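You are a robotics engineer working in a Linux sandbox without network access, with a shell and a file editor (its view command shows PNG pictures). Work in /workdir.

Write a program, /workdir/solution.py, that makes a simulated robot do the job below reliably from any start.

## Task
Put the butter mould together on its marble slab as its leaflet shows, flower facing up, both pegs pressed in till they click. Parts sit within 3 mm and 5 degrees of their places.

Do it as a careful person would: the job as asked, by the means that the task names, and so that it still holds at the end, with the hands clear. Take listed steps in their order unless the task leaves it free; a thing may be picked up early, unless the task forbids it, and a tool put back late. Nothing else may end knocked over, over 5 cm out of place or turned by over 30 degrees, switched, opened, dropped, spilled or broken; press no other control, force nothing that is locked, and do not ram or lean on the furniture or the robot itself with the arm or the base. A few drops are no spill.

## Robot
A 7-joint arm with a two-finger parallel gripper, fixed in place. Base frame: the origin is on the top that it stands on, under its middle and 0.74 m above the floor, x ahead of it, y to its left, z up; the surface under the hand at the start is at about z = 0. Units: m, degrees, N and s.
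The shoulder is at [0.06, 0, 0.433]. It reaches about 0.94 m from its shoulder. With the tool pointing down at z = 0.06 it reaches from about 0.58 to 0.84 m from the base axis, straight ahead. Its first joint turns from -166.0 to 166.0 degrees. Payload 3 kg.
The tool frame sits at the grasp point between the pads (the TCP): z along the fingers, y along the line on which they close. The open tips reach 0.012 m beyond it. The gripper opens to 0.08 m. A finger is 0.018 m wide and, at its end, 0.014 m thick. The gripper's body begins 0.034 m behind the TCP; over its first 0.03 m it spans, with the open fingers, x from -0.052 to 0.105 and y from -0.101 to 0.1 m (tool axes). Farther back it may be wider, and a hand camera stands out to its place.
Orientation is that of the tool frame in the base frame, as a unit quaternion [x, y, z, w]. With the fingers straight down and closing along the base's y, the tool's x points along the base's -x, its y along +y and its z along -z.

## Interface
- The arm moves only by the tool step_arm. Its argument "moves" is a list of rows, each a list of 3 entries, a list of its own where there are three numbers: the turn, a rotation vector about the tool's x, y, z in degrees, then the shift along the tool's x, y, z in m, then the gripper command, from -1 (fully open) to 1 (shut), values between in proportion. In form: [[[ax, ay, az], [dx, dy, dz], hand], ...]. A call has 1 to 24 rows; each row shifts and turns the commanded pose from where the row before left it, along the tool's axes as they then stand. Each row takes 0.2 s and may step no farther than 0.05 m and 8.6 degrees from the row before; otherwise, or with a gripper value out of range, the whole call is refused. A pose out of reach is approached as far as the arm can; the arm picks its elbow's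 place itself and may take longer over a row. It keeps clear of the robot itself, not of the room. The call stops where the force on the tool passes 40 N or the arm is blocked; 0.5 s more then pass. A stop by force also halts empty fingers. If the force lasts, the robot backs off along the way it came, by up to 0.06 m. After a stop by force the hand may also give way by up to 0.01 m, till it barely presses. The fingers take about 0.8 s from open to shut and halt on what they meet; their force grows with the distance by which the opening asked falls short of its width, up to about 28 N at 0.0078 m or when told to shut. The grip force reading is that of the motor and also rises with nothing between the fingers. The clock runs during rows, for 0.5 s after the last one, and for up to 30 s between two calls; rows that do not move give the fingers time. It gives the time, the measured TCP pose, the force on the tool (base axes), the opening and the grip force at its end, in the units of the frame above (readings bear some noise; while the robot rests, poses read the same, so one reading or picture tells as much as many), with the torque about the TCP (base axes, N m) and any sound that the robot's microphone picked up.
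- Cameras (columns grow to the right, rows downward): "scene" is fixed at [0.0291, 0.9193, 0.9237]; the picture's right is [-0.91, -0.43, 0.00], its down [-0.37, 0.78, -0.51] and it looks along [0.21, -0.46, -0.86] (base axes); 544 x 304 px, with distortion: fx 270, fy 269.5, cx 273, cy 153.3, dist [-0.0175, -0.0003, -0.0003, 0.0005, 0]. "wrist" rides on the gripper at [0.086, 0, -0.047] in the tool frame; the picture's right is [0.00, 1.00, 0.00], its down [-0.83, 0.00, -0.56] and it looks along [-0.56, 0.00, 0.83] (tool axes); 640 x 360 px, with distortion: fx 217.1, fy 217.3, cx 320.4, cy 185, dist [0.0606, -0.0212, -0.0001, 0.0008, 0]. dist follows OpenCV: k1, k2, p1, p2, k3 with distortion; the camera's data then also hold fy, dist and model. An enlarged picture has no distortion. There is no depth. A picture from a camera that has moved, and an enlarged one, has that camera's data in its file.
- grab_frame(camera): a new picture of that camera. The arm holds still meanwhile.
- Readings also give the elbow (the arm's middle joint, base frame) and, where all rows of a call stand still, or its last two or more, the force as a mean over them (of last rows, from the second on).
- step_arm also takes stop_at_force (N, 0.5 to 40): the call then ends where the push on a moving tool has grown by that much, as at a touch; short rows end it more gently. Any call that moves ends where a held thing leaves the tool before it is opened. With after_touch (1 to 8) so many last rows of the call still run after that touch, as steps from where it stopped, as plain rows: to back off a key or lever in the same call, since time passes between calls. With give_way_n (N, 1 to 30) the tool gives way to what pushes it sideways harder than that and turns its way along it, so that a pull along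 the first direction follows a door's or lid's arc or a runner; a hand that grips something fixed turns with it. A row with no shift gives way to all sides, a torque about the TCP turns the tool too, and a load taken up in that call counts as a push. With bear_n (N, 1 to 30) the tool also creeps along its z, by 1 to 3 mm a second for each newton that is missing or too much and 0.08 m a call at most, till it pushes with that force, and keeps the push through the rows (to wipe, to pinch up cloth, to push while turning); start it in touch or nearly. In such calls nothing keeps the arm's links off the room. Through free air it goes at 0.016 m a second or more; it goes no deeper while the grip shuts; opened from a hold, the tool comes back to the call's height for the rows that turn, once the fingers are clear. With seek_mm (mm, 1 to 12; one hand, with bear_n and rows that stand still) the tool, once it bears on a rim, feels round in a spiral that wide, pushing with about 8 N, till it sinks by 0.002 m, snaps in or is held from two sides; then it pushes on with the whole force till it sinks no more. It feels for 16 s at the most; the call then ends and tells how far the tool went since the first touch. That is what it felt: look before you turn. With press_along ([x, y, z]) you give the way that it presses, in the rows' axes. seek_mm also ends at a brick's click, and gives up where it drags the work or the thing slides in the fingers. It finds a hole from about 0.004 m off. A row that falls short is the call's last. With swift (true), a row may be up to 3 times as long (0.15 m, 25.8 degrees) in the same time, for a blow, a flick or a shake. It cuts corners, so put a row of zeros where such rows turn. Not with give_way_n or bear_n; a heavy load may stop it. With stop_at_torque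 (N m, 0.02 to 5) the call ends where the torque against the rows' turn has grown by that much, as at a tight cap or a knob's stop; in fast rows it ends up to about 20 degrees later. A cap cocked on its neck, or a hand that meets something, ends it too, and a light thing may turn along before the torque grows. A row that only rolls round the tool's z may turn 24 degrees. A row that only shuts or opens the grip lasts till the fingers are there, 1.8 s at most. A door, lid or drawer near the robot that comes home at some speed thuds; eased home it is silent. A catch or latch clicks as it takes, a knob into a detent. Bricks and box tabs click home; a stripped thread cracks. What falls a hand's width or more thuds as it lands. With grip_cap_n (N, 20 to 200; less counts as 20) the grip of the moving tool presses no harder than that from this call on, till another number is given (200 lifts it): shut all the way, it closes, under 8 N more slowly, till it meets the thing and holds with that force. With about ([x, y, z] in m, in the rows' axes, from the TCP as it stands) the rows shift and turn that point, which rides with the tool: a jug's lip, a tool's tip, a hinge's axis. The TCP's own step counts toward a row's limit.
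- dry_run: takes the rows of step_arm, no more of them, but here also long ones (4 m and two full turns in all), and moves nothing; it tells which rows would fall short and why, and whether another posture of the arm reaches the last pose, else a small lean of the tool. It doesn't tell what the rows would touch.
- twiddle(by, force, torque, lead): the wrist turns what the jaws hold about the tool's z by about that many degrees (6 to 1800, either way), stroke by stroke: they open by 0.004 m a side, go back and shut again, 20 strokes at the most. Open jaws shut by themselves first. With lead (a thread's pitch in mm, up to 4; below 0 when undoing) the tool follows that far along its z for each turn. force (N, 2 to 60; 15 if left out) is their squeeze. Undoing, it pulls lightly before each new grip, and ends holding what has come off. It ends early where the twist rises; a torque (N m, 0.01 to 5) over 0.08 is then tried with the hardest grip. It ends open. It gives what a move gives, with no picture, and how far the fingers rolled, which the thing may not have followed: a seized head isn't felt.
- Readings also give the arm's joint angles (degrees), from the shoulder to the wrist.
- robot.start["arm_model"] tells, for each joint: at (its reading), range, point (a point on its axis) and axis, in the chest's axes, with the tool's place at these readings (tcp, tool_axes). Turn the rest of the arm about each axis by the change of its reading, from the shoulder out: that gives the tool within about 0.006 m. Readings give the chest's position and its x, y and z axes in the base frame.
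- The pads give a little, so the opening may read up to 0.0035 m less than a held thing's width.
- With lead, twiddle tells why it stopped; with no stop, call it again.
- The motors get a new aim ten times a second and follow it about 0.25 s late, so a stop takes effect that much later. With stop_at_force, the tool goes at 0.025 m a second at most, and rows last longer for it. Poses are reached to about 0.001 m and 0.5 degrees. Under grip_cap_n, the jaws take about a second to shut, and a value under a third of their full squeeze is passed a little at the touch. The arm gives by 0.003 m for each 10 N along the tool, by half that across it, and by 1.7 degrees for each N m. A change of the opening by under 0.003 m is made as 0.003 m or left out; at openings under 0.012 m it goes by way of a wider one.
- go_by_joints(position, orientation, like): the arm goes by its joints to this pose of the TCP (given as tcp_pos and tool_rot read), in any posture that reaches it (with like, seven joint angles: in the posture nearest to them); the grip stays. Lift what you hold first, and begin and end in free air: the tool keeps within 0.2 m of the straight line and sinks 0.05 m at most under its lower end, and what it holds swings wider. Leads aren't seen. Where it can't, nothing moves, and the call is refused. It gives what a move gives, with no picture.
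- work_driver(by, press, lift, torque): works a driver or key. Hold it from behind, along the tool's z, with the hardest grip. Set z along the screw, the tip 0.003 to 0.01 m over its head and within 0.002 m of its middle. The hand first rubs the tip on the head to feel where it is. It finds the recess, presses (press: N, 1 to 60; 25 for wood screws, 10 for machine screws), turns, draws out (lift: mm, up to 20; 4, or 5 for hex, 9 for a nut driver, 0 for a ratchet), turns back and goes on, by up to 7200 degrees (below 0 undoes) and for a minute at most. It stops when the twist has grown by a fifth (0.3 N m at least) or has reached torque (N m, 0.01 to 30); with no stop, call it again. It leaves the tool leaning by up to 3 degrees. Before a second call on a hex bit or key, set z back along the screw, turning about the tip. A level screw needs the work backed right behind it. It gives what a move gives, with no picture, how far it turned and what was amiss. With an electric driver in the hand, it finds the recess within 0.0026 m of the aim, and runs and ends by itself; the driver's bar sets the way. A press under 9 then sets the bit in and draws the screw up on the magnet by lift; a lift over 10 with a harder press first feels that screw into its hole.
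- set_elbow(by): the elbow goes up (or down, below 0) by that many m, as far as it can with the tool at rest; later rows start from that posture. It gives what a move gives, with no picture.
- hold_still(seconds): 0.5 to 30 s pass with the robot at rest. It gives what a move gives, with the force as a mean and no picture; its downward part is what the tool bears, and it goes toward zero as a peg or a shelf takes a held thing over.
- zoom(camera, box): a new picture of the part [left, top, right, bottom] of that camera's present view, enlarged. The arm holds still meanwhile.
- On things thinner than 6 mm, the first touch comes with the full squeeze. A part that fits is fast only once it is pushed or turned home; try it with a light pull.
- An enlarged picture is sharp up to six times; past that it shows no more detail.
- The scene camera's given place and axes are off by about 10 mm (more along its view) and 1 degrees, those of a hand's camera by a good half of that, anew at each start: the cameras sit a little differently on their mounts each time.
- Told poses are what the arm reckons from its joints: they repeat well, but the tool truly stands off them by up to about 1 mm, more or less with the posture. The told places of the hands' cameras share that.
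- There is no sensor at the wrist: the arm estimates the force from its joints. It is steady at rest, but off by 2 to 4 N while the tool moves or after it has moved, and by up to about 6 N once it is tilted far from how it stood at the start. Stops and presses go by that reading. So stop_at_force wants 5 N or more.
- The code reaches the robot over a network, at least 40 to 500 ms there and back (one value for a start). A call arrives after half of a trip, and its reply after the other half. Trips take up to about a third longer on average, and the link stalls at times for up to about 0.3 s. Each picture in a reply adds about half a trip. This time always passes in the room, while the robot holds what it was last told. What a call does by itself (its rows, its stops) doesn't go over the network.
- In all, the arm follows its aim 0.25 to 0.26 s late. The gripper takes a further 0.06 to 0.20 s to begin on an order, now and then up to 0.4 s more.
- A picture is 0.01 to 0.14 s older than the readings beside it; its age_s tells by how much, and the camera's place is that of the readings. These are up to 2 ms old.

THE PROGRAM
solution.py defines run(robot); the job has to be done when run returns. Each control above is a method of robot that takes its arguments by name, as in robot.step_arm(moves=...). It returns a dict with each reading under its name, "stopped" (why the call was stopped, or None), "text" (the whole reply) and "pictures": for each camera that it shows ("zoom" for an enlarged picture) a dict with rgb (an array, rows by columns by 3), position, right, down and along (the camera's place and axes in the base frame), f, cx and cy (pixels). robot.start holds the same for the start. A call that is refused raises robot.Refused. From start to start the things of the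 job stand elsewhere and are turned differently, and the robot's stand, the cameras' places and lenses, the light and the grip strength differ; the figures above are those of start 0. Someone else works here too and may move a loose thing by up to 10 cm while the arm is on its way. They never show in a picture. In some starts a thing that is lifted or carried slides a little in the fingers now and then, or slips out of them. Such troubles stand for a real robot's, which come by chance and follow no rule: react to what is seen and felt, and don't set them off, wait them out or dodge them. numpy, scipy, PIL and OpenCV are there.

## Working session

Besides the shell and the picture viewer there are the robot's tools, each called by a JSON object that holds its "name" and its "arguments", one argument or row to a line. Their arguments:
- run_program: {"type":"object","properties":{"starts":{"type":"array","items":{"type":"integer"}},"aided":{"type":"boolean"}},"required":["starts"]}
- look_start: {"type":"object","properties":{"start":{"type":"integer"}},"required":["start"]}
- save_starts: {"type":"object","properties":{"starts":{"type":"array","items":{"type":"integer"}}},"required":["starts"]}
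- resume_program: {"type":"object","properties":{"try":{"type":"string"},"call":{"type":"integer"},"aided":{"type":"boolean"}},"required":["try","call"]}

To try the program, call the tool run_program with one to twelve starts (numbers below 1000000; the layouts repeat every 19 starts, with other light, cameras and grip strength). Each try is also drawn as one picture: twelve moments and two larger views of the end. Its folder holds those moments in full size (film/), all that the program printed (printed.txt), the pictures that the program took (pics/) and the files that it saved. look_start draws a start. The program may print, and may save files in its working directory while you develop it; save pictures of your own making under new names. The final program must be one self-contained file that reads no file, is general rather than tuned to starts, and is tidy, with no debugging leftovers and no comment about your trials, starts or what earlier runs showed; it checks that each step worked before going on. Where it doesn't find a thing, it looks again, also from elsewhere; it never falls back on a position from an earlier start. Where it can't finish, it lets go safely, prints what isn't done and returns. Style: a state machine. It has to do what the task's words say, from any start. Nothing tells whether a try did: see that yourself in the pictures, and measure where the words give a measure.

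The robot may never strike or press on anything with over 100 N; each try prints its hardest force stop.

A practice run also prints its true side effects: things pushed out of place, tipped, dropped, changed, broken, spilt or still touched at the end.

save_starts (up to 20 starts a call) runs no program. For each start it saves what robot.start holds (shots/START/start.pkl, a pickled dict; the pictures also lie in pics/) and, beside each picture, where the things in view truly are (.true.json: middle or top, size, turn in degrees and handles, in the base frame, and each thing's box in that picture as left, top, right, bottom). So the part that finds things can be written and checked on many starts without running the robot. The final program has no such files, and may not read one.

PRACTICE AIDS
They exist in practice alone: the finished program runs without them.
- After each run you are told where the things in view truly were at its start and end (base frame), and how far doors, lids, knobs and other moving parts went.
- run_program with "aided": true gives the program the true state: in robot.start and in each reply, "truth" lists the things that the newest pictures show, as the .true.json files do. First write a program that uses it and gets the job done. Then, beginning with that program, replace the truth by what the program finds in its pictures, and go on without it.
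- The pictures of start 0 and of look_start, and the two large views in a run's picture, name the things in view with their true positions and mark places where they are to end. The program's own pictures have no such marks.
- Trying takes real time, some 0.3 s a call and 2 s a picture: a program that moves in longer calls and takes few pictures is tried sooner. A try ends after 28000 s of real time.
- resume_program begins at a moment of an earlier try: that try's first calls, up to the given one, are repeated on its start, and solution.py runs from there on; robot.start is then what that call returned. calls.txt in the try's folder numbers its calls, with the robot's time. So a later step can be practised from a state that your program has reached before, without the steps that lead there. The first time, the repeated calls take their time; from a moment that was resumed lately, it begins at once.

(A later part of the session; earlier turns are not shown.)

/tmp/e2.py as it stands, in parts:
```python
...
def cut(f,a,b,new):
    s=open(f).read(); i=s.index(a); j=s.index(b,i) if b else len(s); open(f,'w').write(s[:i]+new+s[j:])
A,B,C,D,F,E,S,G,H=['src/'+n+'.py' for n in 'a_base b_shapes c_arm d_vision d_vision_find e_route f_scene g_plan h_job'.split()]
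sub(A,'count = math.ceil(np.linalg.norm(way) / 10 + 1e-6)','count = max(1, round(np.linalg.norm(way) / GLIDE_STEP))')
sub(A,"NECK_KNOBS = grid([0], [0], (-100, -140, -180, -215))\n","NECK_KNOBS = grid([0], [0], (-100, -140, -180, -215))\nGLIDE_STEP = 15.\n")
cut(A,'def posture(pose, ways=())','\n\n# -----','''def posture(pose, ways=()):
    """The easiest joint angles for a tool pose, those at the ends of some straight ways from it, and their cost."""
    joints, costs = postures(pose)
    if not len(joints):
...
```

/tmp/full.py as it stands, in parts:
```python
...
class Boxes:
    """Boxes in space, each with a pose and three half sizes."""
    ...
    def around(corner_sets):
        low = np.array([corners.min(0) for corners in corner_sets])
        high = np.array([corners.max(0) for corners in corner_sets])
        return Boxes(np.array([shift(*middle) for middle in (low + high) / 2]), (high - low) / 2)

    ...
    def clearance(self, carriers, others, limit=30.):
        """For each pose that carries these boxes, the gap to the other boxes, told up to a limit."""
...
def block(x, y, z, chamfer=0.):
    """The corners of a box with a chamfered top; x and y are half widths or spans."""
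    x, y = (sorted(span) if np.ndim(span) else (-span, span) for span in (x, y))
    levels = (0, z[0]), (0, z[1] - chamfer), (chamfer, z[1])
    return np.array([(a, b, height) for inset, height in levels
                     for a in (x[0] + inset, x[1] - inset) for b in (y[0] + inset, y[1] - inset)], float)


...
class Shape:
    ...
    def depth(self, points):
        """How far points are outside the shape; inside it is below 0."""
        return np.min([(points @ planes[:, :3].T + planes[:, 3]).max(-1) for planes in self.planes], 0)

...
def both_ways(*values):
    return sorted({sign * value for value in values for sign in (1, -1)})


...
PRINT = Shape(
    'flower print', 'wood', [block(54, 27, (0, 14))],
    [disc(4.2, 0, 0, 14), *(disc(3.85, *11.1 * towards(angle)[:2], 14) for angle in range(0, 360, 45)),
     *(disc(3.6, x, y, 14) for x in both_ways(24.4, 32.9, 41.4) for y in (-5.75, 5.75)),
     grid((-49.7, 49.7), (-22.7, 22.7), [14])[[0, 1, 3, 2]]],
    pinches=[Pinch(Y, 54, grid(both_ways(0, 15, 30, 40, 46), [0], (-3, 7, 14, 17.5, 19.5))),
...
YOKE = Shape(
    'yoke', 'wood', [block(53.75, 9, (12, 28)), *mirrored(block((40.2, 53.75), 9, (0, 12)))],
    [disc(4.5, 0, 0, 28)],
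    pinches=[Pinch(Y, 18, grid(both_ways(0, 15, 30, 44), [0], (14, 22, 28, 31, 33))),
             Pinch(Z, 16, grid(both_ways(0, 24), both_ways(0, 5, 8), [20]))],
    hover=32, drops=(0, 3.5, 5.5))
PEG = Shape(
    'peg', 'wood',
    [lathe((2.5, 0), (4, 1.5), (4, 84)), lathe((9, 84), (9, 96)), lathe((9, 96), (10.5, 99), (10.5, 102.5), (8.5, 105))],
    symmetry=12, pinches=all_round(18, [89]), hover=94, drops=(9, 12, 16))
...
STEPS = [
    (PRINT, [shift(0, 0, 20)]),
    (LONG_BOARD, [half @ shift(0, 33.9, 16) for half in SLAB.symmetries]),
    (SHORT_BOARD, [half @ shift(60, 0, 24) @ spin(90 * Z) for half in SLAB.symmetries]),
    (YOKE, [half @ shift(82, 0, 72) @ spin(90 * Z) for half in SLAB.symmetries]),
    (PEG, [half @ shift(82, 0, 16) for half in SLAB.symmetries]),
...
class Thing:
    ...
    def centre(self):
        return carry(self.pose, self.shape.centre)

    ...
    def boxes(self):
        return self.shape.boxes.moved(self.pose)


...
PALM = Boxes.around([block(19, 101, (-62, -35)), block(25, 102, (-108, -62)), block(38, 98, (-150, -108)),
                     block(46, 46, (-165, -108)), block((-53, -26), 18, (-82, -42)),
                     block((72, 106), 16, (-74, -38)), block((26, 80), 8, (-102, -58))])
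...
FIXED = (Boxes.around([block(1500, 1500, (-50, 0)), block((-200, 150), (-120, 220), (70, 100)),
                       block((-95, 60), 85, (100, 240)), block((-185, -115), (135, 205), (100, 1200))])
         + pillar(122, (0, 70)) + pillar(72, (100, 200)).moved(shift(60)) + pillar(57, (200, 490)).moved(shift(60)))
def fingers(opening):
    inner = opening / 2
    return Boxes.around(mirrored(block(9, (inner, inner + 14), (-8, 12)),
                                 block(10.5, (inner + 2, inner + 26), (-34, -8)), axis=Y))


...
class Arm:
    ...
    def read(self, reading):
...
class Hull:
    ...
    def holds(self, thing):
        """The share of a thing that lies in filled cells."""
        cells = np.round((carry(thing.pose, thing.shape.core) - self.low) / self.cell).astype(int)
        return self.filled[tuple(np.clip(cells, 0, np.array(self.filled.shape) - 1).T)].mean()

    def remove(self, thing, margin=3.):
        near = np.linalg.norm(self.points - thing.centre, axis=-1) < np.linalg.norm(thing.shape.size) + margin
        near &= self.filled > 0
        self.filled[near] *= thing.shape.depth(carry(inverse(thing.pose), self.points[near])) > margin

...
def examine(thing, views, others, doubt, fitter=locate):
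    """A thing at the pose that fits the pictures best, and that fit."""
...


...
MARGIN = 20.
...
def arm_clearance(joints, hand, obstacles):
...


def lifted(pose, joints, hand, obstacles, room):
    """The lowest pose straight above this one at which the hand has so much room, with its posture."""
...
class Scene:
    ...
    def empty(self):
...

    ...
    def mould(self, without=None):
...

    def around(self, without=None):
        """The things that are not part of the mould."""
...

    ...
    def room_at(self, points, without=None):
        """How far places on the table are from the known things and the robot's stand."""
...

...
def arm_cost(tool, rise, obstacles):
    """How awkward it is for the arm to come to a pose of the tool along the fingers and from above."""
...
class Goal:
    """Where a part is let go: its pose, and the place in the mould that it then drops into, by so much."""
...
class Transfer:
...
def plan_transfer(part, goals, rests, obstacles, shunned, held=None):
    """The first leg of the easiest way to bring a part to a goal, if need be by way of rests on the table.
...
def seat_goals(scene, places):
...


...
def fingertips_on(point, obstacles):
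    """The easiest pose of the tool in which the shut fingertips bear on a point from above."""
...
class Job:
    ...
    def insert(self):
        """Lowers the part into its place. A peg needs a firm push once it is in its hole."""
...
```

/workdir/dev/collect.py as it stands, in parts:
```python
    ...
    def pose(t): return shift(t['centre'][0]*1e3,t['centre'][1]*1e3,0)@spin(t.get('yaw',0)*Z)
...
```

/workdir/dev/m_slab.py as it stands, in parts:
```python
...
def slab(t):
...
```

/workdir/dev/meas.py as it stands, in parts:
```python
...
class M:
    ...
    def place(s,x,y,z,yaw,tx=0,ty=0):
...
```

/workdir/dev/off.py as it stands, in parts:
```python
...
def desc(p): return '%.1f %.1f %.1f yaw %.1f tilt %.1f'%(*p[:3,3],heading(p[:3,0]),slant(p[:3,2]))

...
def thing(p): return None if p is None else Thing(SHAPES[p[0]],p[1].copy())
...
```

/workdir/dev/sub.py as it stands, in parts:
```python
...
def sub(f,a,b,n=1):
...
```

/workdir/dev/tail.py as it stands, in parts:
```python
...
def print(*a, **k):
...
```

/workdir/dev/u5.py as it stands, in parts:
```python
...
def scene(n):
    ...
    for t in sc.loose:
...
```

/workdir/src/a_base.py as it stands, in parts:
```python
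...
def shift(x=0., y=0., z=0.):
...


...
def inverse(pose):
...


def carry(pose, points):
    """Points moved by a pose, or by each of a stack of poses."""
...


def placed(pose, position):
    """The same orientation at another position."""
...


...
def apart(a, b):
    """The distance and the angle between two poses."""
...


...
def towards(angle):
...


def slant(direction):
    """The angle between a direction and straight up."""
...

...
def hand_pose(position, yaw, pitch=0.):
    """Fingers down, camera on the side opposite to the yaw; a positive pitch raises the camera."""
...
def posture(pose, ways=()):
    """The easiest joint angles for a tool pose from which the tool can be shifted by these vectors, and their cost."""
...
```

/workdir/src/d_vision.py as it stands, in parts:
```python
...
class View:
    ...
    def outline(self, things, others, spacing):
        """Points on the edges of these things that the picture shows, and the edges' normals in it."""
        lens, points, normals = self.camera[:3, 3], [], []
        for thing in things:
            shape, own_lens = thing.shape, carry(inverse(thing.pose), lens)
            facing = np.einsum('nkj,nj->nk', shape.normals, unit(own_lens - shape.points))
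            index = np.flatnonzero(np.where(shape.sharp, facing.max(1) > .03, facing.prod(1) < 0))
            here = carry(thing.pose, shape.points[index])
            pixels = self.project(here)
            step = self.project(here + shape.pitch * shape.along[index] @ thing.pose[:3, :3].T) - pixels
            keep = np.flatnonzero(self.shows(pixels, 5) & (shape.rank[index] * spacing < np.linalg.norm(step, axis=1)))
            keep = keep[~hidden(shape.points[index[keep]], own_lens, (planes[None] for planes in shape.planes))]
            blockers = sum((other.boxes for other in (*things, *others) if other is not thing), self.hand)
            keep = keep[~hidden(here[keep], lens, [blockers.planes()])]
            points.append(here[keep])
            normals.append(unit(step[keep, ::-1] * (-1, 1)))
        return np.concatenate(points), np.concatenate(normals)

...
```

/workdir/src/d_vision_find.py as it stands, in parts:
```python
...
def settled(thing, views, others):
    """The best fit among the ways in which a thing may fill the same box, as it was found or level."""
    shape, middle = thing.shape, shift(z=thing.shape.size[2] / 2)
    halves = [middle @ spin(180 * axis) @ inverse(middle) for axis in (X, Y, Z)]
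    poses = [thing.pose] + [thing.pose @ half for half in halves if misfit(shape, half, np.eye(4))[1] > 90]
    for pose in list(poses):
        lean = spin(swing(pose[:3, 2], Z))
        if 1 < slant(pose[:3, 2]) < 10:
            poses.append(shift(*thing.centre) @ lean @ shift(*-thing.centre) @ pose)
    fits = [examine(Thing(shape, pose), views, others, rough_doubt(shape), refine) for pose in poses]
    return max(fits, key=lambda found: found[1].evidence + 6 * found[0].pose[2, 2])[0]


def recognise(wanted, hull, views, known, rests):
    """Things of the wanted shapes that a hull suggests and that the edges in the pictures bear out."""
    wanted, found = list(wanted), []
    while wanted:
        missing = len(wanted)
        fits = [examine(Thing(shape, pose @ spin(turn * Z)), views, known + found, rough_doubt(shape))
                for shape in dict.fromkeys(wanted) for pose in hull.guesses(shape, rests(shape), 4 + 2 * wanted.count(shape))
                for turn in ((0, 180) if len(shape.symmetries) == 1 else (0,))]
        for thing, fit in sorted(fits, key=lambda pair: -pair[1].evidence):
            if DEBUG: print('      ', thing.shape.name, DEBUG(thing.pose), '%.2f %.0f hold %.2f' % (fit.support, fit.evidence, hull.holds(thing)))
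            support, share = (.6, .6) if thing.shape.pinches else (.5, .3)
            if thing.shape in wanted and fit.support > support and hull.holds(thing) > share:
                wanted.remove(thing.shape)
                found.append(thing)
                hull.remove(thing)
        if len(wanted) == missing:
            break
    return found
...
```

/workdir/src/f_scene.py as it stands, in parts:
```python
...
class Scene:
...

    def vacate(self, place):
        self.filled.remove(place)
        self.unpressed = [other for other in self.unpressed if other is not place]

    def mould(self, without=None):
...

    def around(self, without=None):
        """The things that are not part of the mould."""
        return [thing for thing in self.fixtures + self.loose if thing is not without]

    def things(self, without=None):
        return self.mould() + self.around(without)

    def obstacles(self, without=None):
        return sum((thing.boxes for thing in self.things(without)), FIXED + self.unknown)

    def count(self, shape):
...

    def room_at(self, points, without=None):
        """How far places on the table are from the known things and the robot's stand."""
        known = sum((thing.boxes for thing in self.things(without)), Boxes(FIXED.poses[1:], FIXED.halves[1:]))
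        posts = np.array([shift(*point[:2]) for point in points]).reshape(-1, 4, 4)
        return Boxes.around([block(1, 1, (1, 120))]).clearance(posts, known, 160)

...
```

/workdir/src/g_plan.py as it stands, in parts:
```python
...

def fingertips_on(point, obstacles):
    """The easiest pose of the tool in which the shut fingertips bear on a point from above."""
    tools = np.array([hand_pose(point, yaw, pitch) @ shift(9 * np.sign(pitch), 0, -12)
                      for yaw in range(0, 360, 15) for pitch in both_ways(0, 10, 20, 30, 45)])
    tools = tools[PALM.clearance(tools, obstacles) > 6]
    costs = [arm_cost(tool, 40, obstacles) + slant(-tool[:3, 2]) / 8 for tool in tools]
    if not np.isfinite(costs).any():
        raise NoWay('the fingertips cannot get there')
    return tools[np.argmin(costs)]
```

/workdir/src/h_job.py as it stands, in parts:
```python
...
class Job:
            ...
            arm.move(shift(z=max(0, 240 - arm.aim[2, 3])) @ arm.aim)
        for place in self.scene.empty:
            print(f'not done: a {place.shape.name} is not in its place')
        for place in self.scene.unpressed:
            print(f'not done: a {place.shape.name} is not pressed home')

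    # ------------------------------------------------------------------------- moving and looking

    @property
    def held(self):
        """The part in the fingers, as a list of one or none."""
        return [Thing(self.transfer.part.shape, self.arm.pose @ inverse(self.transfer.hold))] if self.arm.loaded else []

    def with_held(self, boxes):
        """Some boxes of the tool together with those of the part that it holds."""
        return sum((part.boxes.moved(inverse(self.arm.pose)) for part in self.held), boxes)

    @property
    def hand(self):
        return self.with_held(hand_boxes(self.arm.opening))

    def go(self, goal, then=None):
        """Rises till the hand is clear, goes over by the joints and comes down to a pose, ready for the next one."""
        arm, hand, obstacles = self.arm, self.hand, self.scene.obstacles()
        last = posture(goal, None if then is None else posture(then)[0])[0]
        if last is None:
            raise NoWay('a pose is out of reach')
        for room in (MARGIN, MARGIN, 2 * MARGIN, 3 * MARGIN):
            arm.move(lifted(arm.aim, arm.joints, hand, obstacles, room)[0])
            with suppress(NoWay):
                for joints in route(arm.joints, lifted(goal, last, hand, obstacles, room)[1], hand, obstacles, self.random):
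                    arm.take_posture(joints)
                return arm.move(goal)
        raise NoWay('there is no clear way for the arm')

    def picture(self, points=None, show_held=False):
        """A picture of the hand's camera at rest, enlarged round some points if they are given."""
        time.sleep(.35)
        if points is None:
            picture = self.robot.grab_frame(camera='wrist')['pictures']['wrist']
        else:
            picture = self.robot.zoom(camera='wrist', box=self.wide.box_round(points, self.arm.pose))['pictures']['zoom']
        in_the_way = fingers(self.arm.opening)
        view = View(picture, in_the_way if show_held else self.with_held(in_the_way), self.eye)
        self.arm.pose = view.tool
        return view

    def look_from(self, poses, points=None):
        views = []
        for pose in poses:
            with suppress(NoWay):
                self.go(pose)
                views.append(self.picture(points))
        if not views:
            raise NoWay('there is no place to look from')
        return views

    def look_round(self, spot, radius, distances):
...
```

```bash
cd /workdir; cat dev/off.py dev/u5.py dev/u6.py; echo ------; cat dev/w4.py dev/w5.py; cat dev/lg.sh dev/keep.sh dev/sub.py; ls data runs | head -100; df -h /workdir | tail -1
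```

```text
import sys,pickle,glob,json,time,os
src=''.join(open(f).read() for f in sorted(glob.glob('/workdir/src/*.py')))
open('/tmp/full.py','w').write(src); sys.path.insert(0,'/tmp')
from full import *
from PIL import Image,ImageDraw
np.set_printoptions(precision=2,suppress=True,linewidth=200)
NAMES={'grooved marble slab':SLAB,'long mould board':LONG_BOARD,'short mould board':SHORT_BOARD,'walnut yoke':YOKE,'carved flower print':PRINT,'butter plunger':PLUNGER,'boxwood peg':PEG,'butter mould leaflet':LEAFLET,'mould parts board':TRAY,'mould board rack':TRAY}
def truth_things(L):
    out=[]
    for t in L:
        if t['name'] in NAMES:
            s=NAMES[t['name']]; yaw=t.get('yaw',0)+(90 if s is YOKE else 180 if s is LONG_BOARD else 0)
            out.append(Thing(s,shift(t['centre'][0]*1e3,t['centre'][1]*1e3,t['foot_top_z'][0]*1e3)@spin(yaw*Z)))
    return out
def truth(n): return truth_things(json.load(open(f'/workdir/shots/{n%19}/pics/000_scene.true.json'))['things'])
def survey(d):
    log,T=pickle.load(open(d+'/survey.pkl','rb'))
    e=Eye()
    return [(tag,View(p,fingers(w),e)) for tag,p,w,q in log]
def draw(v,things,others=(),s=1,col='red'):
    im=Image.fromarray((255*(v.image/255.)**.7).astype('u1'));im=im.resize((im.size[0]*s,im.size[1]*s),Image.BICUBIC);D=ImageDraw.Draw(im)
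    if things:
        P,n=v.outline(things,others,3)
        for x,y in (v.project(P)+.5)*s-.5: D.point((round(x),round(y)),fill=col)
    return im
def sheet(ims,out,cols=3,scale=1):
    w=max(i.size[0] for i in ims);h=max(i.size[1] for i in ims);M=Image.new('RGB',(w*cols,h*((len(ims)+cols-1)//cols)))
    for i,im in enumerate(ims): M.paste(im,((i%cols)*w,(i//cols)*h))
    if scale!=1: M=M.resize((int(M.size[0]*scale),int(M.size[1]*scale)),Image.LANCZOS)
    M.save(out)
def classes(v):
    c={k:v.colour(k)[0] for k in ('wood','white','green','blue')}; a=np.stack([np.maximum(c['wood'],c['white']),np.maximum(c['green']*.6,c['white']),np.maximum(c['blue'],c['white'])],2)*(.4+.6*v.unblocked[...,None])
    return Image.fromarray((255*a).astype('u1'))
def desc(p): return '%.1f %.1f %.1f yaw %.1f tilt %.1f'%(*p[:3,3],heading(p[:3,0]),slant(p[:3,2]))

E6=Eye();E6.mount=twisted(np.array([3.5,0,11.5,-.06,.5,.08]))
def old(name,e=E6):
    p=pickle.load(open('/workdir/runs/'+name+'.pkl','rb'));p['rgb']=np.array(Image.open('/workdir/runs/'+name+'.png').convert('RGB'))
    return View(p,fingers(p.get('w',80)),e)
def crop(v,things,others,P,s,size=(440,440)):
    u=v.project(np.array(P,float));x0,y0=int(u[0]-size[0]/s/2),int(u[1]-size[1]/s/2)
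    return draw(v,things,others,s).crop((x0*s,y0*s,x0*s+size[0],y0*s+size[1]))
def wire(im,v,boxes,s=1,col='yellow'):
    D=ImageDraw.Draw(im);C=grid((-1,1),(-1,1),(-1,1))
    for p,h in zip(boxes.poses,boxes.halves):
        for a,b in itertools.combinations(C,2):
            if (a!=b).sum()==1:
                u=v.project(carry(p,np.linspace(a*h,b*h,30)))
                for c,d in zip(u,u[1:]):
                    if min(*c,*d)>-3000: D.line([*((c+.5)*s),*((d+.5)*s)],fill=col)
    return im


SHAPES={s.name:s for s in NAMES.values()};SHAPES.update({'rails':RAILS,'peg holder':HOLDER})
def thing(p): return None if p is None else Thing(SHAPES[p[0]],p[1].copy())
class Run:
    def __init__(self,name):
        self.dir='/workdir/runs/'+name if '/' not in name else name
        self.log=pickle.load(open(self.dir+'/log.pkl','rb'));self.pics={e['n']:e for e in self.log if 'pic' in e};self.eye=Eye();self.cache={}
        F=sorted((f for f in glob.glob(self.dir.replace('/runs/','/data/')+'/*.png') if not os.path.basename(f).startswith('000')),key=lambda f:int(os.path.basename(f).split('_')[0]));F=F[len(F)-len(self.pics):];self.files=dict(zip(self.pics,F))
        self.start=int(name.split('start')[1])
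    def view(self,n):
        if n not in self.cache:
            p=self.pics[n]['pic'];d=dict(p['data']);d['rgb']=np.array(Image.open(self.files[n]).convert('RGB'))
            self.cache[n]=View(d,fingers(p['opening']),self.eye)
        return self.cache[n]
    def numbers(self,state=None,lo=0,hi=1e9): return [n for n,e in self.pics.items() if lo<=n<=hi and state in (None,e['pic']['state'])]
    def views(self,*a,**k): return [self.view(n) for n in self.numbers(*a,**k)]
    def scene(self,n,table=True):
        p=self.pics[n]['pic'];self.eye.mount,self.eye.cast=p['mount'].copy(),p['cast'].copy()
        s=Scene();s.slab=thing(p['slab']);s.loose=[thing(t) for t in p['loose']];s.fixtures=[thing(t) for t in p['fixtures']];s.filled=[s.places[i] for i in p['filled']]
        if table: s.map_table(self.views('survey')[:7])
        return s
    def truth(self,n):
        T=self.pics[n]['reply'].get('truth') or [];return truth_things(T if isinstance(T,list) else T['things'])
def err(t,T):
    c=[misfit(t.shape,t.pose,u.pose) for u in T if u.shape is t.shape]
    return '%.1f/%.1f'%min(c) if c else '?'
import io,zlib
CLASSES={c.__name__:c for c in (Thing,Scene,Eye,Boxes,Transfer,Goal)}
def thaw(data):
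    class U(pickle.Unpickler):
        def persistent_load(self,n): return SHAPES.get(n) or CLASSES[n]
    return U(io.BytesIO(zlib.decompress(data))).load()
def state(run,n):
    S=pickle.load(open(f'/workdir/runs/{run}/states.pkl','rb'));n=max(k for k in S if k<=n);a,b=thaw(S[n][1])
    j=Job.__new__(Job);vars(j).update(a);j.arm=Arm.__new__(Arm);vars(j.arm).update(b);return j
def calls(run): return {e['n']:e for e in pickle.load(open(f'/workdir/runs/{run}/log.pkl','rb'))}
def P(r,off=0):
    p=shift(*(np.multiply(r['tcp_pos'],1e3)+off));p[:3,:3]=Rotation.from_quat(r['tool_rot']).as_matrix();return p
from off import *
def scene(n):
    T=truth(n);sc=Scene();sc.slab=[t for t in T if t.shape is SLAB][0]
    sc.loose=[t for t in T if t.shape.pinches];sc.fixtures=[t for t in T if t.shape in(TRAY,LEAFLET)]
    for t in sc.loose:
        st={PEG:HOLDER,LONG_BOARD:RAILS,SHORT_BOARD:RAILS}.get(t.shape)
        if st: sc.fixtures.append(Thing(st,t.pose))
    sc.unknown=Boxes(np.zeros((0,4,4)),np.zeros((0,3)))
    return sc
if __name__=='__main__':
  rnd=np.random.default_rng(0)
  for n in (range(19) if len(sys.argv)<2 else map(int,sys.argv[1:])):
    sc=scene(n);out=[];here=hand_pose((400,100,350),14,0);q=posture(here)[0];cpu=0
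    def go(goal,hand,start=None):
        global q,here,cpu
        t0=time.time();ob=sc.obstacles();q=lifted(here,q,hand,ob,20)[1];last=lifted(goal,posture(goal)[0],hand,ob,20)[1]
        try: H=route(q,last,hand,ob,rnd);r='%d^%d'%(len(H),link_frames(np.vstack([q,hops([q,*H],3)]))[2][:,2,3].max())
        except NoWay:
            r='NOWAY'
            for j in (q,last):
                F=link_frames(j[None]);print('    ',j.round(),F[2][0][:3,3].round(),[B.clearance(f,o)[0].round() for B,f in zip((FOREARM_BOXES,WRIST_BOXES,hand),F) for o in (FIXED,ob)])
        cpu=max(cpu,time.time()-t0);here=goal;q=posture(goal)[0];return r
    while sc.empty:
        shape=sc.empty[0].shape;places=[p for p in sc.empty if p.shape is shape]
        P=[plan_transfer(t,seat_goals(sc,places),[],sc.obstacles(t),[]) for t in sc.loose if t.shape is shape]
        P=[p for p in P if p]
        if not P:
            out.append(shape.name[:5]+' NONE');sc.loose.remove([t for t in sc.loose if t.shape is shape][0]);sc.filled.append(places[0]);continue
        p=min(P,key=lambda p:p.cost)
        a=go(p.part.pose@p.hold@shift(z=-STAND_OFF),hand_boxes(p.width+22));here=p.part.pose@p.hold;q=posture(here,q)[0];sc.loose.remove(p.part)
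        b=go(shift(z=shape.hover+15-p.goal.drop)@p.goal.pose@p.hold,hand_boxes(p.width)+shape.boxes.moved(inverse(p.hold)))
        here=p.goal.pose@p.hold@shift(z=-STAND_OFF);q=posture(here,q)[0]
        out.append('%s%.0f %s %s'%(shape.name[:2],p.cost,a,b));sc.filled.append(p.goal.place)
    print(n,'%.1fs'%cpu,'|'.join(out))
from u5 import *
for n in map(int,sys.argv[1:]):
    sc=scene(n);print(n)
    while sc.empty:
        shape=sc.empty[0].shape;places=[p for p in sc.empty if p.shape is shape];t0=time.time()
        P=[plan_transfer(t,seat_goals(sc,places),[],sc.obstacles(t),[]) for t in sc.loose if t.shape is shape]
        P=[p for p in P if p]
        if not P:
            print('  ',shape.name,'NONE %.0fs'%(time.time()-t0));sc.loose.remove([t for t in sc.loose if t.shape is shape][0]);sc.filled.append(places[0]);continue
        p=min(P,key=lambda p:p.cost);sc.loose.remove(p.part);s=''
        for pose,rise in ((p.part.pose,50),(p.goal.pose,max(50,p.goal.hover+15))):
            tool=pose@p.hold;q,c=posture(tool,ways_off(tool,rise));s+=' | %.1f %s d%d'%(c,' '.join('%d'%x for x in q[0]),np.abs(q-q[0]).max())
        if p.cost>3: print('  ',shape.name[:5],'%.1f'%p.cost,'t%.0f'%slant(-tool[:3,2]),p.hold[:3,3].round().astype(int),s,'%.0fs'%(time.time()-t0))
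        sc.filled.append(p.goal.place)
        if shape is PEG:
            try:
                tool=fingertips_on(carry(sc.in_place(p.goal.place).pose,PEG.size*Z),sc.obstacles());q,c=posture(tool,[40*Z])
                if c>1.2 or slant(-tool[:3,2])>1: print('      press t%.0f %.1f'%(slant(-tool[:3,2]),c),q[0].round().astype(int))
            except NoWay: print('      press NONE')
------
from off import *
def cases():
    for name in sorted(os.listdir('/workdir/data')):
        R=Run(name);N=[n for n in R.numbers('align') if R.pics[n]['pic']['held'] and R.pics[n]['pic']['held'][0][0]=='peg']
        for a,b in list(zip(N[::2],N[1::2]))[:14]:
            yield name,R,a,b
def tipped(peg,view,dbg=None):
    top,end=view.project(carry(peg.pose,[55*Z,0*Z]))
    along=unit(end-top);scale=view.sharpness(peg.pose[:3,3])
    steps=np.arange(0,np.linalg.norm(end-top)+25*scale,.1*scale)
    pixels=top+steps[:,None,None]*along+np.array([-1,0,1])[:,None]*scale*along[::-1]*(-1,1)
    colours=sampled(view.image,pixels).mean(1);light=np.log(colours+12)
    change=light[16:]-light[:-16];bright=change.mean(1,keepdims=True)
    strength=np.linalg.norm(change-bright,axis=1)+.12*np.abs(bright[:,0])
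    first=np.argmax(strength>min(.12,.6*strength.max()))
    near=slice(first,first+30);c=colours**1.5
    slope=np.linalg.norm(c[12:]-c[:-12],axis=1)[2:]
    peak=first+slope[near].argmax()
    if dbg is not None: dbg+= [strength[:max(1,first-12)].max(),strength[near].max()]
    leans=np.arange(-20,20,.05)
    turned=view.tool@twisted(leans[:,None]*np.eye(6)[4])@inverse(view.tool)@peg.pose
    foot=PEG.corners[PEG.corners[:,2]<2]
    reach=((view.project(foot@turned[:,:3,:3].transpose(0,2,1)+turned[:,None,:3,3])-top)@along).max(1)
    return Thing(PEG,turned[np.abs(reach-steps[peak+8]).argmin()])
if __name__=='__main__':
  last=None;ims=[]
  for name,R,a,b in cases():
    sc=R.scene(b,False);V=[R.view(a),R.view(b)];p=R.pics[b]['pic'];part=thing(p['held'][0]);tool=V[1].tool
    part.pose=tool@inverse(p['tool'])@part.pose
    f=locate([part],V,sc.things(),tool,np.array((3,1,3,.7,4,.7)));t=Thing(PEG,f.motion@part.pose);D=[]
    u=tipped(t,V[1],D);w=tipped(t,V[0]);h=inverse(tool)@u.pose
    if last is None or last[0]!=name or b-last[1]>25: print('\n'+name[4:],end=': ')
    last=(name,b);print('%d x%.1f/%.1f z%.1f (%.2f %.2f)'%(b,h[0,3],(inverse(tool)@w.pose)[0,3],h[2,3],*D),end=' ')
    ims.append(crop(V[1],[u],[],u.pose[:3,3],4,(110,130)))
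  sheet(ims,'/tmp/a.png',14)
from off import *
import full
R=Run('024_start13');N=R.numbers('search');print(N[:24]);ims=[]
for k in (2,3,4,5,6):
    ns=N[3*k:3*k+3]
    if len(ns)<3: break
    sc=R.scene(N[3*k+3] if len(N)>3*k+3 else ns[-1],False);V=[R.view(n) for n in ns]
    j=state('024_start13',ns[-1]+1);P=[t for t in j.scene.loose if t.shape is PRINT]
    if not P: continue
    t=P[0];others=j.scene.things(t)
    f=refine([t],V,others,shift(*t.centre),rough_doubt(PRINT));print('was',desc(t.pose),'%.2f %.0f'%(f.support,f.evidence))
    for doubt in ((4,4,5,9,9,4),(3,3,4,12,12,3)):
        t0=time.time();u,f=examine(t,V,others,np.array(doubt,float));print('   ',desc(u.pose),u.centre.round(),'%.2f %.0f'%(f.support,f.evidence),'%.1fs'%(time.time()-t0))
    if k<4: ims+=[crop(v,[u],others,u.centre,3,(400,400)) for v in V]
R=Run('024_start5');ns=[68,71,73];j=state('024_start5',74);t=[t for t in j.scene.loose if t.shape is SHORT_BOARD][0];R.scene(73,False)
print(desc(t.pose),t.support,j.scene.table)
ims+=[draw(R.view(n),[t],[],1).resize((400,225)) for n in ns]
sheet(ims,'/tmp/a.png',3)
#!/bin/bash
# lg.sh RUN : compact log
sed 's/stopped in row/row/; s/: the force on the tool changed by as much as was asked; the commanded pose now lies on the row.s line, as far along as the tool got//; s/ truetilt / t/g; s/  */ /g' /workdir/runs/$1/log.txt | grep -v 'took .* cpu' | cut -c1-${2:-230}
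#!/bin/bash
# keep.sh 024 : copy pictures of a batch out of runs/
cd /workdir; mkdir -p data
for d in runs/$1_*; do n=$(basename $d); mkdir -p data/$n; [ -d $d/pics ] && cp $d/pics/*.png data/$n/; done; du -sh data
import os; os.chdir('/workdir')
def sub(f,a,b,n=1):
    s=open(f).read(); assert s.count(a)>=1,(f,a); open(f,'w').write(s.replace(a,b) if n==0 else s.replace(a,b,n))
data:
024_start0
024_start11
024_start13
024_start15
024_start16
024_start18
024_start2
024_start3
024_start4
024_start5
024_start8
024_start9

runs:
002_start4
003_start7
004_start6
005_start1
006_start6
007_start6
008_start6
009_start6
010_start6
011_start6
012_start6
013_start6
014_start6
015_start6
016_start6
017_start6
018_start0
018_start1
018_start3
018_start4
019_start0
019_start1
019_start13
019_start14
019_start18
019_start4
019_start7
019_start9
020_start1
021_start6
022_start7
023_start10
023_start14
023_start6
023_start7
024_start0
024_start11
024_start13
024_start15
024_start16
024_start18
024_start2
024_start3
024_start4
024_start5
024_start8
024_start9
/dev/vda        252G  3.2G   78G   4% /
```

View /workdir/start0/pics/000_scene.png

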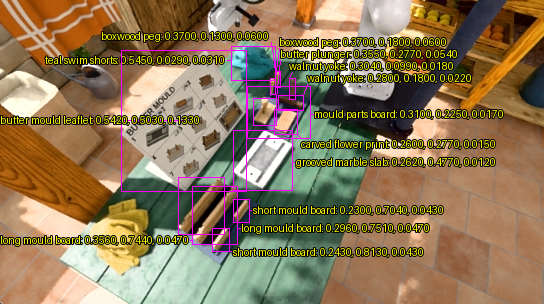

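```bash
cd /workdir; python - <<'E'
s=open('/tmp/e2.py').read()
L=s.split('\n')
L=[l for l in L if not l.startswith("sub(A,'count = math.ceil") and not l.startswith('sub(A,"NECK_KNOBS')]
s='\n'.join(L).replace("cut(A,'def posture(pose, ways=())','\\n\\n# -----',","cut(A,'def posture(pose, ways=())',None,")
open('/tmp/e2b.py','w').write(s)
E
cp -r src bak/src_pre_e2; python /tmp/e2b.py && tail -15 src/a_base.py && grep -n "posture(" src/*.py && time python dev/u6.py 15 9 5 18 13 1
```

```text
        path.append(path[-1] + rates(path[-1] + rates(path[-1]) / 2))
    pace = np.linalg.norm(np.diff(path, axis=0), axis=2) / max(np.linalg.norm(way) / count, 1)
    costs = awkwardness(np.concatenate(path[1:])).reshape(pace.shape) + np.where(pace < 2.5, (pace / .75) ** 2, np.inf)
    return np.array(path[1:]), costs


def posture(pose, ways=()):
    """The easiest joint angles for a tool pose, those at the ends of some straight ways from it, and their cost."""
    joints, costs = postures(pose)
    if not len(joints):
        return None, np.inf
    choice = np.unique(np.geomspace(1, len(joints), 14).astype(int)) - 1
    glides = [glide(joints[choice], way) for way in ways]
    costs = np.max([costs[choice], *(on_the_way.max(0) for _, on_the_way in glides)], 0)
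    return np.array([joints[choice], *(path[-1] for path, _ in glides)])[:, costs.argmin()], costs.min()
src/a_base.py:235:def posture(pose, ways=()):
src/c_arm.py:97:    def take_posture(self, joints):
src/e_route.py:95:            there, cost = posture(pose) if room >= 40 else (None, np.inf)
src/g_plan.py:69:    joints, cost = posture(tool, ways)
src/h_job.py:80:        last = posture(goal, None if then is None else posture(then)[0])[0]
src/h_job.py:87:                    arm.take_posture(joints)
15
   flowe 3.3 t10 [15  0 18]  | 1.2 -89 40 0 163 -24 -17 68 d17 | 0.3 -37 33 3 160 -3 -4 16 d15 1s
   yoke 6.1 t10 [ 0  0 33]  | 0.9 -99 40 4 160 -10 -27 -42 d16 | 2.7 8 24 -6 157 145 -6 -6 d17 1s
   peg 5.7 t30 [-4  2 89]  | 0.1 -75 30 -1 132 0 46 -2 d9 | 2.1 -15 11 -4 169 -1 29 -2 d26 8s
      press t10 2.7 [ -37   19   -5  159 -144  -12 -182]
9
   flowe 3.8 t0 [-15   0  20]  | 1.5 -102 40 13 149 -136 12 0 d15 | 1.2 -9 39 -18 162 -30 -23 -34 d18 1s
   yoke 3.1 t0 [ 0  0 33]  | 0.2 -92 35 0 154 0 -10 -48 d14 | 1.0 -13 18 0 166 -1 -4 40 d17 1s
   yoke 4.5 t20 [-15   0  33]  | 0.3 -78 33 -9 151 -37 13 -4 d12 | 1.5 -37 13 -4 168 14 18 -4 d14 1s
   peg 3.4 t0 [ 0  0 89]  | 0.1 -84 26 0 148 0 5 22 d12 | 1.3 -13 17 0 166 0 -4 98 d27 12s
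   peg 4.3 t20 [ 0  0 89]  | 0.1 -82 26 2 141 13 30 -168 d9 | 0.9 -47 13 2 166 5 20 -178 d26 6s
      press t10 1.9 [ -85   20   21  155 -148   -5   68]
5
   flowe 5.0 t10 [30  0 18]  | 1.4 6 37 -8 154 127 19 -40 d16 | 1.4 52 34 -10 149 128 17 2 d15 0s
   yoke 3.3 t0 [ 0  0 31]  | 1.2 -53 40 20 162 33 -24 -68 d19 | 0.2 48 19 0 161 0 -1 46 d16 1s
   yoke 4.5 t20 [-15   0  33]  | 0.5 -16 32 -12 161 -30 4 2 d16 | 1.3 6 13 12 168 8 17 8 d15 0s
   peg 4.3 t20 [ 0  0 89]  | 0.2 -28 22 5 152 25 23 12 d10 | 0.8 15 13 5 165 13 20 4 d25 5s
      press t10 1.9 [  -6   21    8  153 -141  -11   38]
18
   flowe 5.7 t10 [30  0 18]  | 1.5 -48 39 -17 155 117 23 -44 d18 | 1.6 6 35 -8 153 100 13 -46 d28 0s
   long  3.7 t20 [-30   0  66]  | 0.1 15 35 -1 127 -20 34 -20 d8 | 1.7 -31 21 9 166 39 11 -6 d17 1s
   yoke 4.1 t10 [ 0  0 33]  | 0.4 -81 35 -14 157 -11 -4 -38 d15 | 1.1 -4 17 -21 165 -35 3 -24 d18 1s
   yoke 7.4 t10 [ 0  0 33]  | 1.5 -73 34 -10 150 138 16 -172 d15 | 3.4 14 24 10 159 139 -9 32 d26 1s
   peg 3.2 t10 [-4  2 89]  | 0.1 -87 23 -1 150 -4 15 -186 d11 | 0.8 -29 15 7 165 24 8 -170 d26 13s
      press t10 1.0 [ -23    9    1  168    5   13 -178]
   peg 5.8 t40 [-2 -4 89]  | 0.5 -60 25 -8 149 -72 37 -10 d12 | 0.9 16 15 -1 165 -19 38 0 d26 6s
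      press t10 3.3 [ 13  19  13 162 143 -12  18]
13
   flowe 4.8 t10 [40  0 18]  | 0.9 -97 39 6 161 -11 -14 -126 d16 | 1.3 -8 35 -13 151 120 19 -184 d16 0s
   yoke 3.0 t10 [-44   0  31]  | 0.1 -98 38 2 136 5 13 -170 d10 | 0.2 -44 17 1 162 1 10 -178 d14 0s
   peg 3.3 t0 [ 0  0 89]  | 0.1 -84 26 0 148 0 5 -158 d12 | 1.0 -12 17 -1 165 -7 -3 -110 d26 10s
   peg 3.8 t20 [ 0  0 89]  | 0.1 -82 26 2 141 13 30 -168 d9 | 0.4 -41 14 0 163 4 22 -180 d24 6s
      press t20 0.4 [-41   8  -2 166   2  26   0]
1
   flower print NONE 0s
   yoke 4.0 t20 [-15   0  33]  | 0.8 -55 32 -4 154 -76 15 18 d20 | 0.5 38 15 11 162 36 19 10 d13 1s
   yoke 7.6 t10 [-44   0  33]  | 1.8 -17 40 -10 151 137 3 -164 d16 | 2.1 65 23 -31 160 143 10 70 d19 1s
   peg 3.9 t10 [-2  4 89]  | 0.3 -41 19 8 162 14 6 -168 d15 | 0.8 44 13 4 165 10 9 -174 d25 11s
      press t10 1.1 [ 51   9  -1 169   5  13   0]
   peg 4.8 t30 [-4  0 89]  | 0.2 -36 24 0 146 -28 37 -188 d9 | 1.0 7 13 4 166 7 29 -178 d26 7s
      press t10 2.4 [ -14   19    7  159 -145  -10 -162]
real	2m45.908s
user	2m40.342s
sys	0m5.858s
```

```bash
cd /workdir; cat > /tmp/e3.py <<'E'
import sys; sys.path.insert(0,'/workdir/dev')
from sub import sub
def cut(f,a,b,new):
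    s=open(f).read(); i=s.index(a); j=s.index(b,i) if b else len(s); open(f,'w').write(s[:i]+new+s[j:])
A,B,C,D,F,E,S,G,H=['src/'+n+'.py' for n in 'a_base b_shapes c_arm d_vision d_vision_find e_route f_scene g_plan h_job'.split()]
sub(E,"there, cost = posture(pose) if room >= 40 else (None, np.inf)\n            if cost < 2.5 and arm_clearance(there, hand, obstacles)[0] > MARGIN:",
      "there, cost = posture(pose) if room >= 40 else (None, np.inf)\n            if cost < 2.5 and arm_clearance(there, hand, obstacles)[0] > MARGIN:")
sub(D,"blockers = sum((other.boxes for other in (*things, *others) if other is not thing), self.hand)",
      "blockers = sum((other.boxes for other in (*things, *others) if other is not thing), self.hand + STAND)")
sub(F,'''    return max(fits, key=lambda found: found[1].evidence + 6 * found[0].pose[2, 2])[0]
''','''    best, fit = max(fits, key=lambda found: found[1].evidence + 6 * found[0].pose[2, 2])
    if len(views) > 1:
        askew, other = examine(best, views, others, np.array([3, 3, 4, 12, 12, 3.]))
        if other.evidence > max(fit.evidence + 12, fit.evidence * 1.1):
            return askew
    return best


def overlap(thing, others):
    """The share of a thing that lies within others."""
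    core = carry(thing.pose, thing.shape.core)
    return sum((other.shape.depth(carry(inverse(other.pose), core)) < -1.5).mean() for other in others)
''')
sub(F,'"""The best fit among the ways in which a thing may fill the same box, as it was found or level."""',
      '"""The best fit among the ways in which a thing may fill the same box: as found, level or, given several sides, askew."""')
sub(F,"if thing.shape in wanted and fit.support > support and hull.holds(thing) > share:",
      "if thing.shape in wanted and fit.support > support and hull.holds(thing) > share and overlap(thing, known + found) < .2:")
# scene
sub(S,'''    def vacate(self, place):
        self.filled.remove(place)
        self.unpressed = [other for other in self.unpressed if other is not place]
''','''    @property
    def next_places(self):
        """The empty places of the present step of the leaflet."""
        return [place for place in self.empty if place.shape is self.empty[0].shape]

    @property
    def litter(self):
        """The loose parts that lie on the slab."""
        room = Boxes.around([block(100, 42, (24, 200))])
        return [part for part in self.loose if room.clearance(self.slab.pose[None], part.boxes)[0] < 0]

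    def covers(self, part):
        """The loose parts that are in the way as a part is lifted."""
        way = np.array([shift(z=rise) @ part.pose for rise in (10, 20, 35)])
        return [other for other in self.loose if other is not part and part.shape.boxes.clearance(way, other.boxes).min() < -3]

    def uncovered(self, parts):
        """Those parts that lie free, or else those that have to go first to free them."""
        for _ in STEPS:
            free = [part for part in parts if not self.covers(part)]
            if free:
                return free
            parts = self.covers(parts[0])
        return parts

    def rests_on(self, upper, lower):
        """Whether the part of one place keeps that of another from being taken out."""
        later = self.places.index(upper) > self.places.index(lower) and upper.shape is not lower.shape
        return later and (lower.shape not in (YOKE, PEG) or apart(upper.pose, lower.pose)[0] < 60)

    def locked(self, place):
        """Whether a peg that has clicked holds the part of a place fast."""
        return any(other.shape is PEG and other not in self.unpressed and (other is place or self.rests_on(other, place))
                   for other in self.filled)

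    def vacate(self, place):
        """Takes a place as empty, and all that rests on its part as loose."""
        upper = [other for other in self.filled if self.rests_on(other, place)]
        self.loose += map(self.in_place, upper)
        self.filled, self.unpressed = ([other for other in places if other not in (place, *upper)]
                                       for places in (self.filled, self.unpressed))
''')
sub(S,'''    def around(self, without=None):
        """The things that are not part of the mould."""
        return [thing for thing in self.fixtures + self.loose if thing is not without]

    def things(self, without=None):
        return self.mould() + self.around(without)

    def obstacles(self, without=None):
        return sum((thing.boxes for thing in self.things(without)), FIXED + self.unknown)
''','''    def around(self, *without):
        """The things that are not part of the mould."""
        return [thing for thing in self.fixtures + self.loose if thing not in without]

    def things(self, *without):
        return self.mould() + self.around(*without)

    def obstacles(self, *without):
        return sum((thing.boxes for thing in self.things(*without)), FIXED + self.unknown)
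''')
sub(S,"def room_at(self, points, without=None):","def room_at(self, points, *without):")
sub(S,"known = sum((thing.boxes for thing in self.things(without)), STAND)","known = sum((thing.boxes for thing in self.things(*without)), STAND)")
# plan
cut(G,"def fingertips_on",None,'''def fingertips_on(point, obstacles, way=0 * Z):
    """The easiest pose of the tool in which the shut fingertips bear on a point from above and can go a way; or None."""
    tools = np.array([hand_pose(point, yaw, pitch) @ shift(9 * np.sign(pitch), 0, -12)
                      for yaw in range(0, 360, 15) for pitch in both_ways(0, 10, 20, 30, 45)])
    for start in (shift(z=30), np.eye(4), shift(*way)):
        tools = tools[(PALM.clearance(start @ tools, obstacles) > 6) & (fingers(0).clearance(start @ tools, obstacles) > -5)]
    costs = [arm_cost(tool, [40 * Z, way], obstacles) + slant(-tool[:3, 2]) / 8 for tool in tools]
    return tools[np.argmin(costs)] if np.isfinite(costs).any() else None


def plan_drag(part, goals, obstacles, shunned):
    """How to drag a flat part by the fingertips to where it can be taken. None if there is no way."""
    top = carry(part.pose, part.shape.corners)[:, 2].max()
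    spot = placed(part.pose, (*part.centre[:2], top))[:3, 3]
    if part.shape.depth(carry(inverse(part.pose), spot)) > 3 or np.ptp(carry(part.pose, part.shape.corners)[:, 2]) > 30:
        return None
    drags = []
    for way in (length * towards(angle) for length in (40, 75) for angle in range(0, 360, 30)):
        path = np.array([shift(*share * way + 4 * Z) @ part.pose for share in (.25, .5, .75, 1)])
        moved = Thing(part.shape, shift(*way) @ part.pose)
        then = part.shape.boxes.clearance(path, obstacles).min() > 1 and plan_transfer(moved, goals, [], obstacles, shunned)
        if then:
            drags.append((then.cost + np.linalg.norm(way) / 150, way, moved))
    for cost, way, moved in sorted(drags, key=lambda drag: drag[0])[:4]:
        tool = fingertips_on(spot, obstacles, way)
        if tool is not None:
            return Transfer(part, inverse(part.pose) @ tool, 0, Goal(moved.pose), cost)
    return None
''')
E
python /tmp/e3.py && cat > dev/w6.py <<'E'
from u5 import *
sc=scene(1)
for t in sc.things(): print(t.shape.name,desc(t.pose))
p=[t for t in sc.loose if t.shape is PRINT][0]
N=sorted((o for o in sc.loose if o is not p),key=lambda o:np.linalg.norm(o.centre-p.centre))
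for k in range(4):
    t0=time.time();g=seat_goals(sc,sc.next_places);ob=sc.obstacles(p,*N[:k])
    a=plan_transfer(p,g,[],ob,[]);d=plan_drag(p,g,ob,[])
    print(k,N[k-1].shape.name,a and a.cost,d and (d.cost,(d.goal.pose-p.pose)[:3,3],slant(-(p.pose@d.hold)[:3,2]),posture(p.pose@d.hold)),time.time()-t0)
E
python dev/w6.py
```

```text
slab 253.0 133.0 0.0 yaw -87.0 tilt 0.0
tray 242.0 396.0 0.0 yaw -92.0 tilt 0.0
leaflet 486.0 121.0 0.0 yaw -89.0 tilt 0.0
rails 242.0 396.0 8.0 yaw 88.0 tilt 0.0
rails 184.0 453.0 8.0 yaw -92.0 tilt 0.0
rails 302.0 395.0 8.0 yaw -92.0 tilt 0.0
rails 181.0 343.0 8.0 yaw -92.0 tilt 0.0
peg holder 309.0 -163.0 8.0 yaw -180.0 tilt 0.0
peg holder 309.0 -213.0 8.0 yaw -180.0 tilt 0.0
long board 242.0 396.0 8.0 yaw 88.0 tilt 0.0
short board 184.0 453.0 8.0 yaw -92.0 tilt 0.0
yoke 219.0 -163.0 8.0 yaw 0.0 tilt 0.0
long board 302.0 395.0 8.0 yaw -92.0 tilt 0.0
short board 181.0 343.0 8.0 yaw -92.0 tilt 0.0
yoke 219.0 -213.0 8.0 yaw 0.0 tilt 0.0
flower print 199.0 -66.0 8.0 yaw -90.0 tilt 0.0
plunger 294.0 -66.0 8.0 yaw -90.0 tilt 0.0
peg 309.0 -163.0 8.0 yaw -180.0 tilt 0.0
peg 309.0 -213.0 8.0 yaw -180.0 tilt 0.0
0 short board None None 0.8559751510620117
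1 plunger None None 1.170835018157959
2 yoke None None 2.7476398944854736
3 yoke None None 2.948373556137085
```

```bash
cd /workdir; cat >> dev/w6.py <<'E'
for k in (0,1,2):
    ob=sc.obstacles(p,*N[:k]);s=''
    for L in (40,75,110):
        for a in range(-120,121,30):
            way=L*towards(a);m=Thing(PRINT,shift(*way)@p.pose);path=np.array([shift(*share*way+4*Z)@p.pose for share in (.25,.5,.75,1)])
            c=PRINT.boxes.clearance(path,ob).min();t=plan_transfer(m,g,[],ob,[]) if c>1 else None
            if c>1: s+=' %d@%d:%s'%(L,a,t and '%.1f'%t.cost)
    print(k,s)
    for dx in (0,15,22):
      for dy in (-45,0,45):
        tool=fingertips_on(np.array([199+dx,-66+dy,22.]),ob);print('  ',dx,dy,None if tool is None else (slant(-tool[:3,2]).__round__(),posture(tool)[0].round(),posture(tool)[1].round(1)))
E
python dev/w6.py | tail -31
```

```text
3 yoke None None 2.7982733249664307
0  40@-30:None 40@30:None
   0 -45 (20, array([[-19.,  41.,   8., 163.,  70., -10., 100.]]), np.float64(0.5))
   0 0 None
   0 45 (20, array([[ 21.,  40.,  -2., 161., 102.,   8.,  96.]]), np.float64(0.7))
   15 -45 (0, array([[  1.,  39., -15., 156., 146.,  17.,  22.]]), np.float64(1.7))
   15 0 (10, array([[  3.,  39.,  -5., 157., 130.,  11.,  78.]]), np.float64(1.1))
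   15 45 (0, array([[ 38.,  41., -18., 161., 149.,  23.,  38.]]), np.float64(2.1))
   22 -45 (0, array([[ -0.,  39., -14., 155., 146.,  16.,  22.]]), np.float64(1.7))
   22 0 (0, array([[ 18.,  40., -16., 158., 148.,  19.,  66.]]), np.float64(1.9))
   22 45 (0, array([[ 36.,  40., -17., 160., 149.,  22.,  52.]]), np.float64(2.0))
1  40@-30:None 40@0:None 40@30:None 75@0:5.7 110@0:6.3
   0 -45 (20, array([[-19.,  41.,   8., 163.,  70., -10., 100.]]), np.float64(0.5))
   0 0 (20, array([[  8.,  41.,  -2., 160., 100.,   4.,  86.]]), np.float64(0.6))
   0 45 (20, array([[ 21.,  40.,  -2., 161., 102.,   8.,  96.]]), np.float64(0.7))
   15 -45 (0, array([[  1.,  39., -15., 156., 146.,  17.,  22.]]), np.float64(1.7))
   15 0 (0, array([[ -66.,   40.,   17.,  159., -148.,   21.,  -68.]]), np.float64(1.9))
   15 45 (0, array([[ 38.,  41., -18., 161., 149.,  23.,  68.]]), np.float64(2.1))
   22 -45 (0, array([[ -69.,   39.,   14.,  155., -146.,   16., -106.]]), np.float64(1.7))
   22 0 (0, array([[ 18.,  40., -16., 158., 148.,  19.,  66.]]), np.float64(1.9))
   22 45 (0, array([[ 36.,  40., -17., 160., 149.,  22.,  52.]]), np.float64(2.0))
2  40@-120:6.3 40@-90:None 40@-60:None 40@-30:None 40@0:None 40@30:None 75@-120:6.9 75@-90:None 75@-60:None 75@-30:6.5 75@0:5.7 110@0:6.3
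   0 -45 (20, array([[-19.,  41.,   8., 163.,  70., -10., 100.]]), np.float64(0.5))
   0 0 (20, array([[  8.,  41.,  -2., 160., 100.,   4.,  86.]]), np.float64(0.6))
   0 45 (20, array([[ 21.,  40.,  -2., 161., 102.,   8.,  96.]]), np.float64(0.7))
   15 -45 (0, array([[  1.,  39., -15., 156., 146.,  17.,  22.]]), np.float64(1.7))
   15 0 (0, array([[ -66.,   40.,   17.,  159., -148.,   21.,  -68.]]), np.float64(1.9))
   15 45 (0, array([[ 38.,  41., -18., 161., 149.,  23.,  68.]]), np.float64(2.1))
   22 -45 (0, array([[ -69.,   39.,   14.,  155., -146.,   16., -106.]]), np.float64(1.7))
   22 0 (0, array([[ 18.,  40., -16., 158., 148.,  19.,  66.]]), np.float64(1.9))
   22 45 (0, array([[ 36.,  40., -17., 160., 149.,  22.,  52.]]), np.float64(2.0))
```

```bash
cd /workdir; cat > dev/w6.py <<'E'
from u5 import *
sc=scene(1)
p=[t for t in sc.loose if t.shape is PRINT][0]
N=sorted((o for o in sc.loose if o is not p),key=lambda o:np.linalg.norm(o.centre-p.centre))
ob=sc.obstacles(p,N[0]);way=75*X;pt=np.array([199,-66,22.])
for yaw in range(0,360,15):
  for pitch in both_ways(0,10,20,30,45):
    tool=hand_pose(pt,yaw,pitch)@shift(9*np.sign(pitch),0,-12)
    if min(PALM.clearance((s@tool)[None],ob)[0] for s in (shift(z=30),np.eye(4),shift(*way)))<6: continue
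    a=arm_cost(tool,[40*Z],ob)
    if np.isfinite(a): print(yaw,pitch,'%.1f'%a,posture(tool,[40*Z,way]),arm_cost(tool,[40*Z,way],ob),[fingers(0).clearance((s@tool)[None],ob) for s in (shift(z=30),np.eye(4),shift(*way))])
E
python dev/w6.py | tail -31
```

```text
30 45 0.4 (array([[ -3.02,  37.27,  -5.49, 158.97, -49.  ,  30.91,  14.  ],
       [ -4.85,  27.01,  -3.47, 164.05, -45.35,  35.7 ,   9.49],
       [ -5.89,  36.96,  -0.03, 149.45, -40.23,  39.94,   5.84]]), np.float64(0.37832014667105257)) inf [array([30.]), array([22.]), array([22.])]
```

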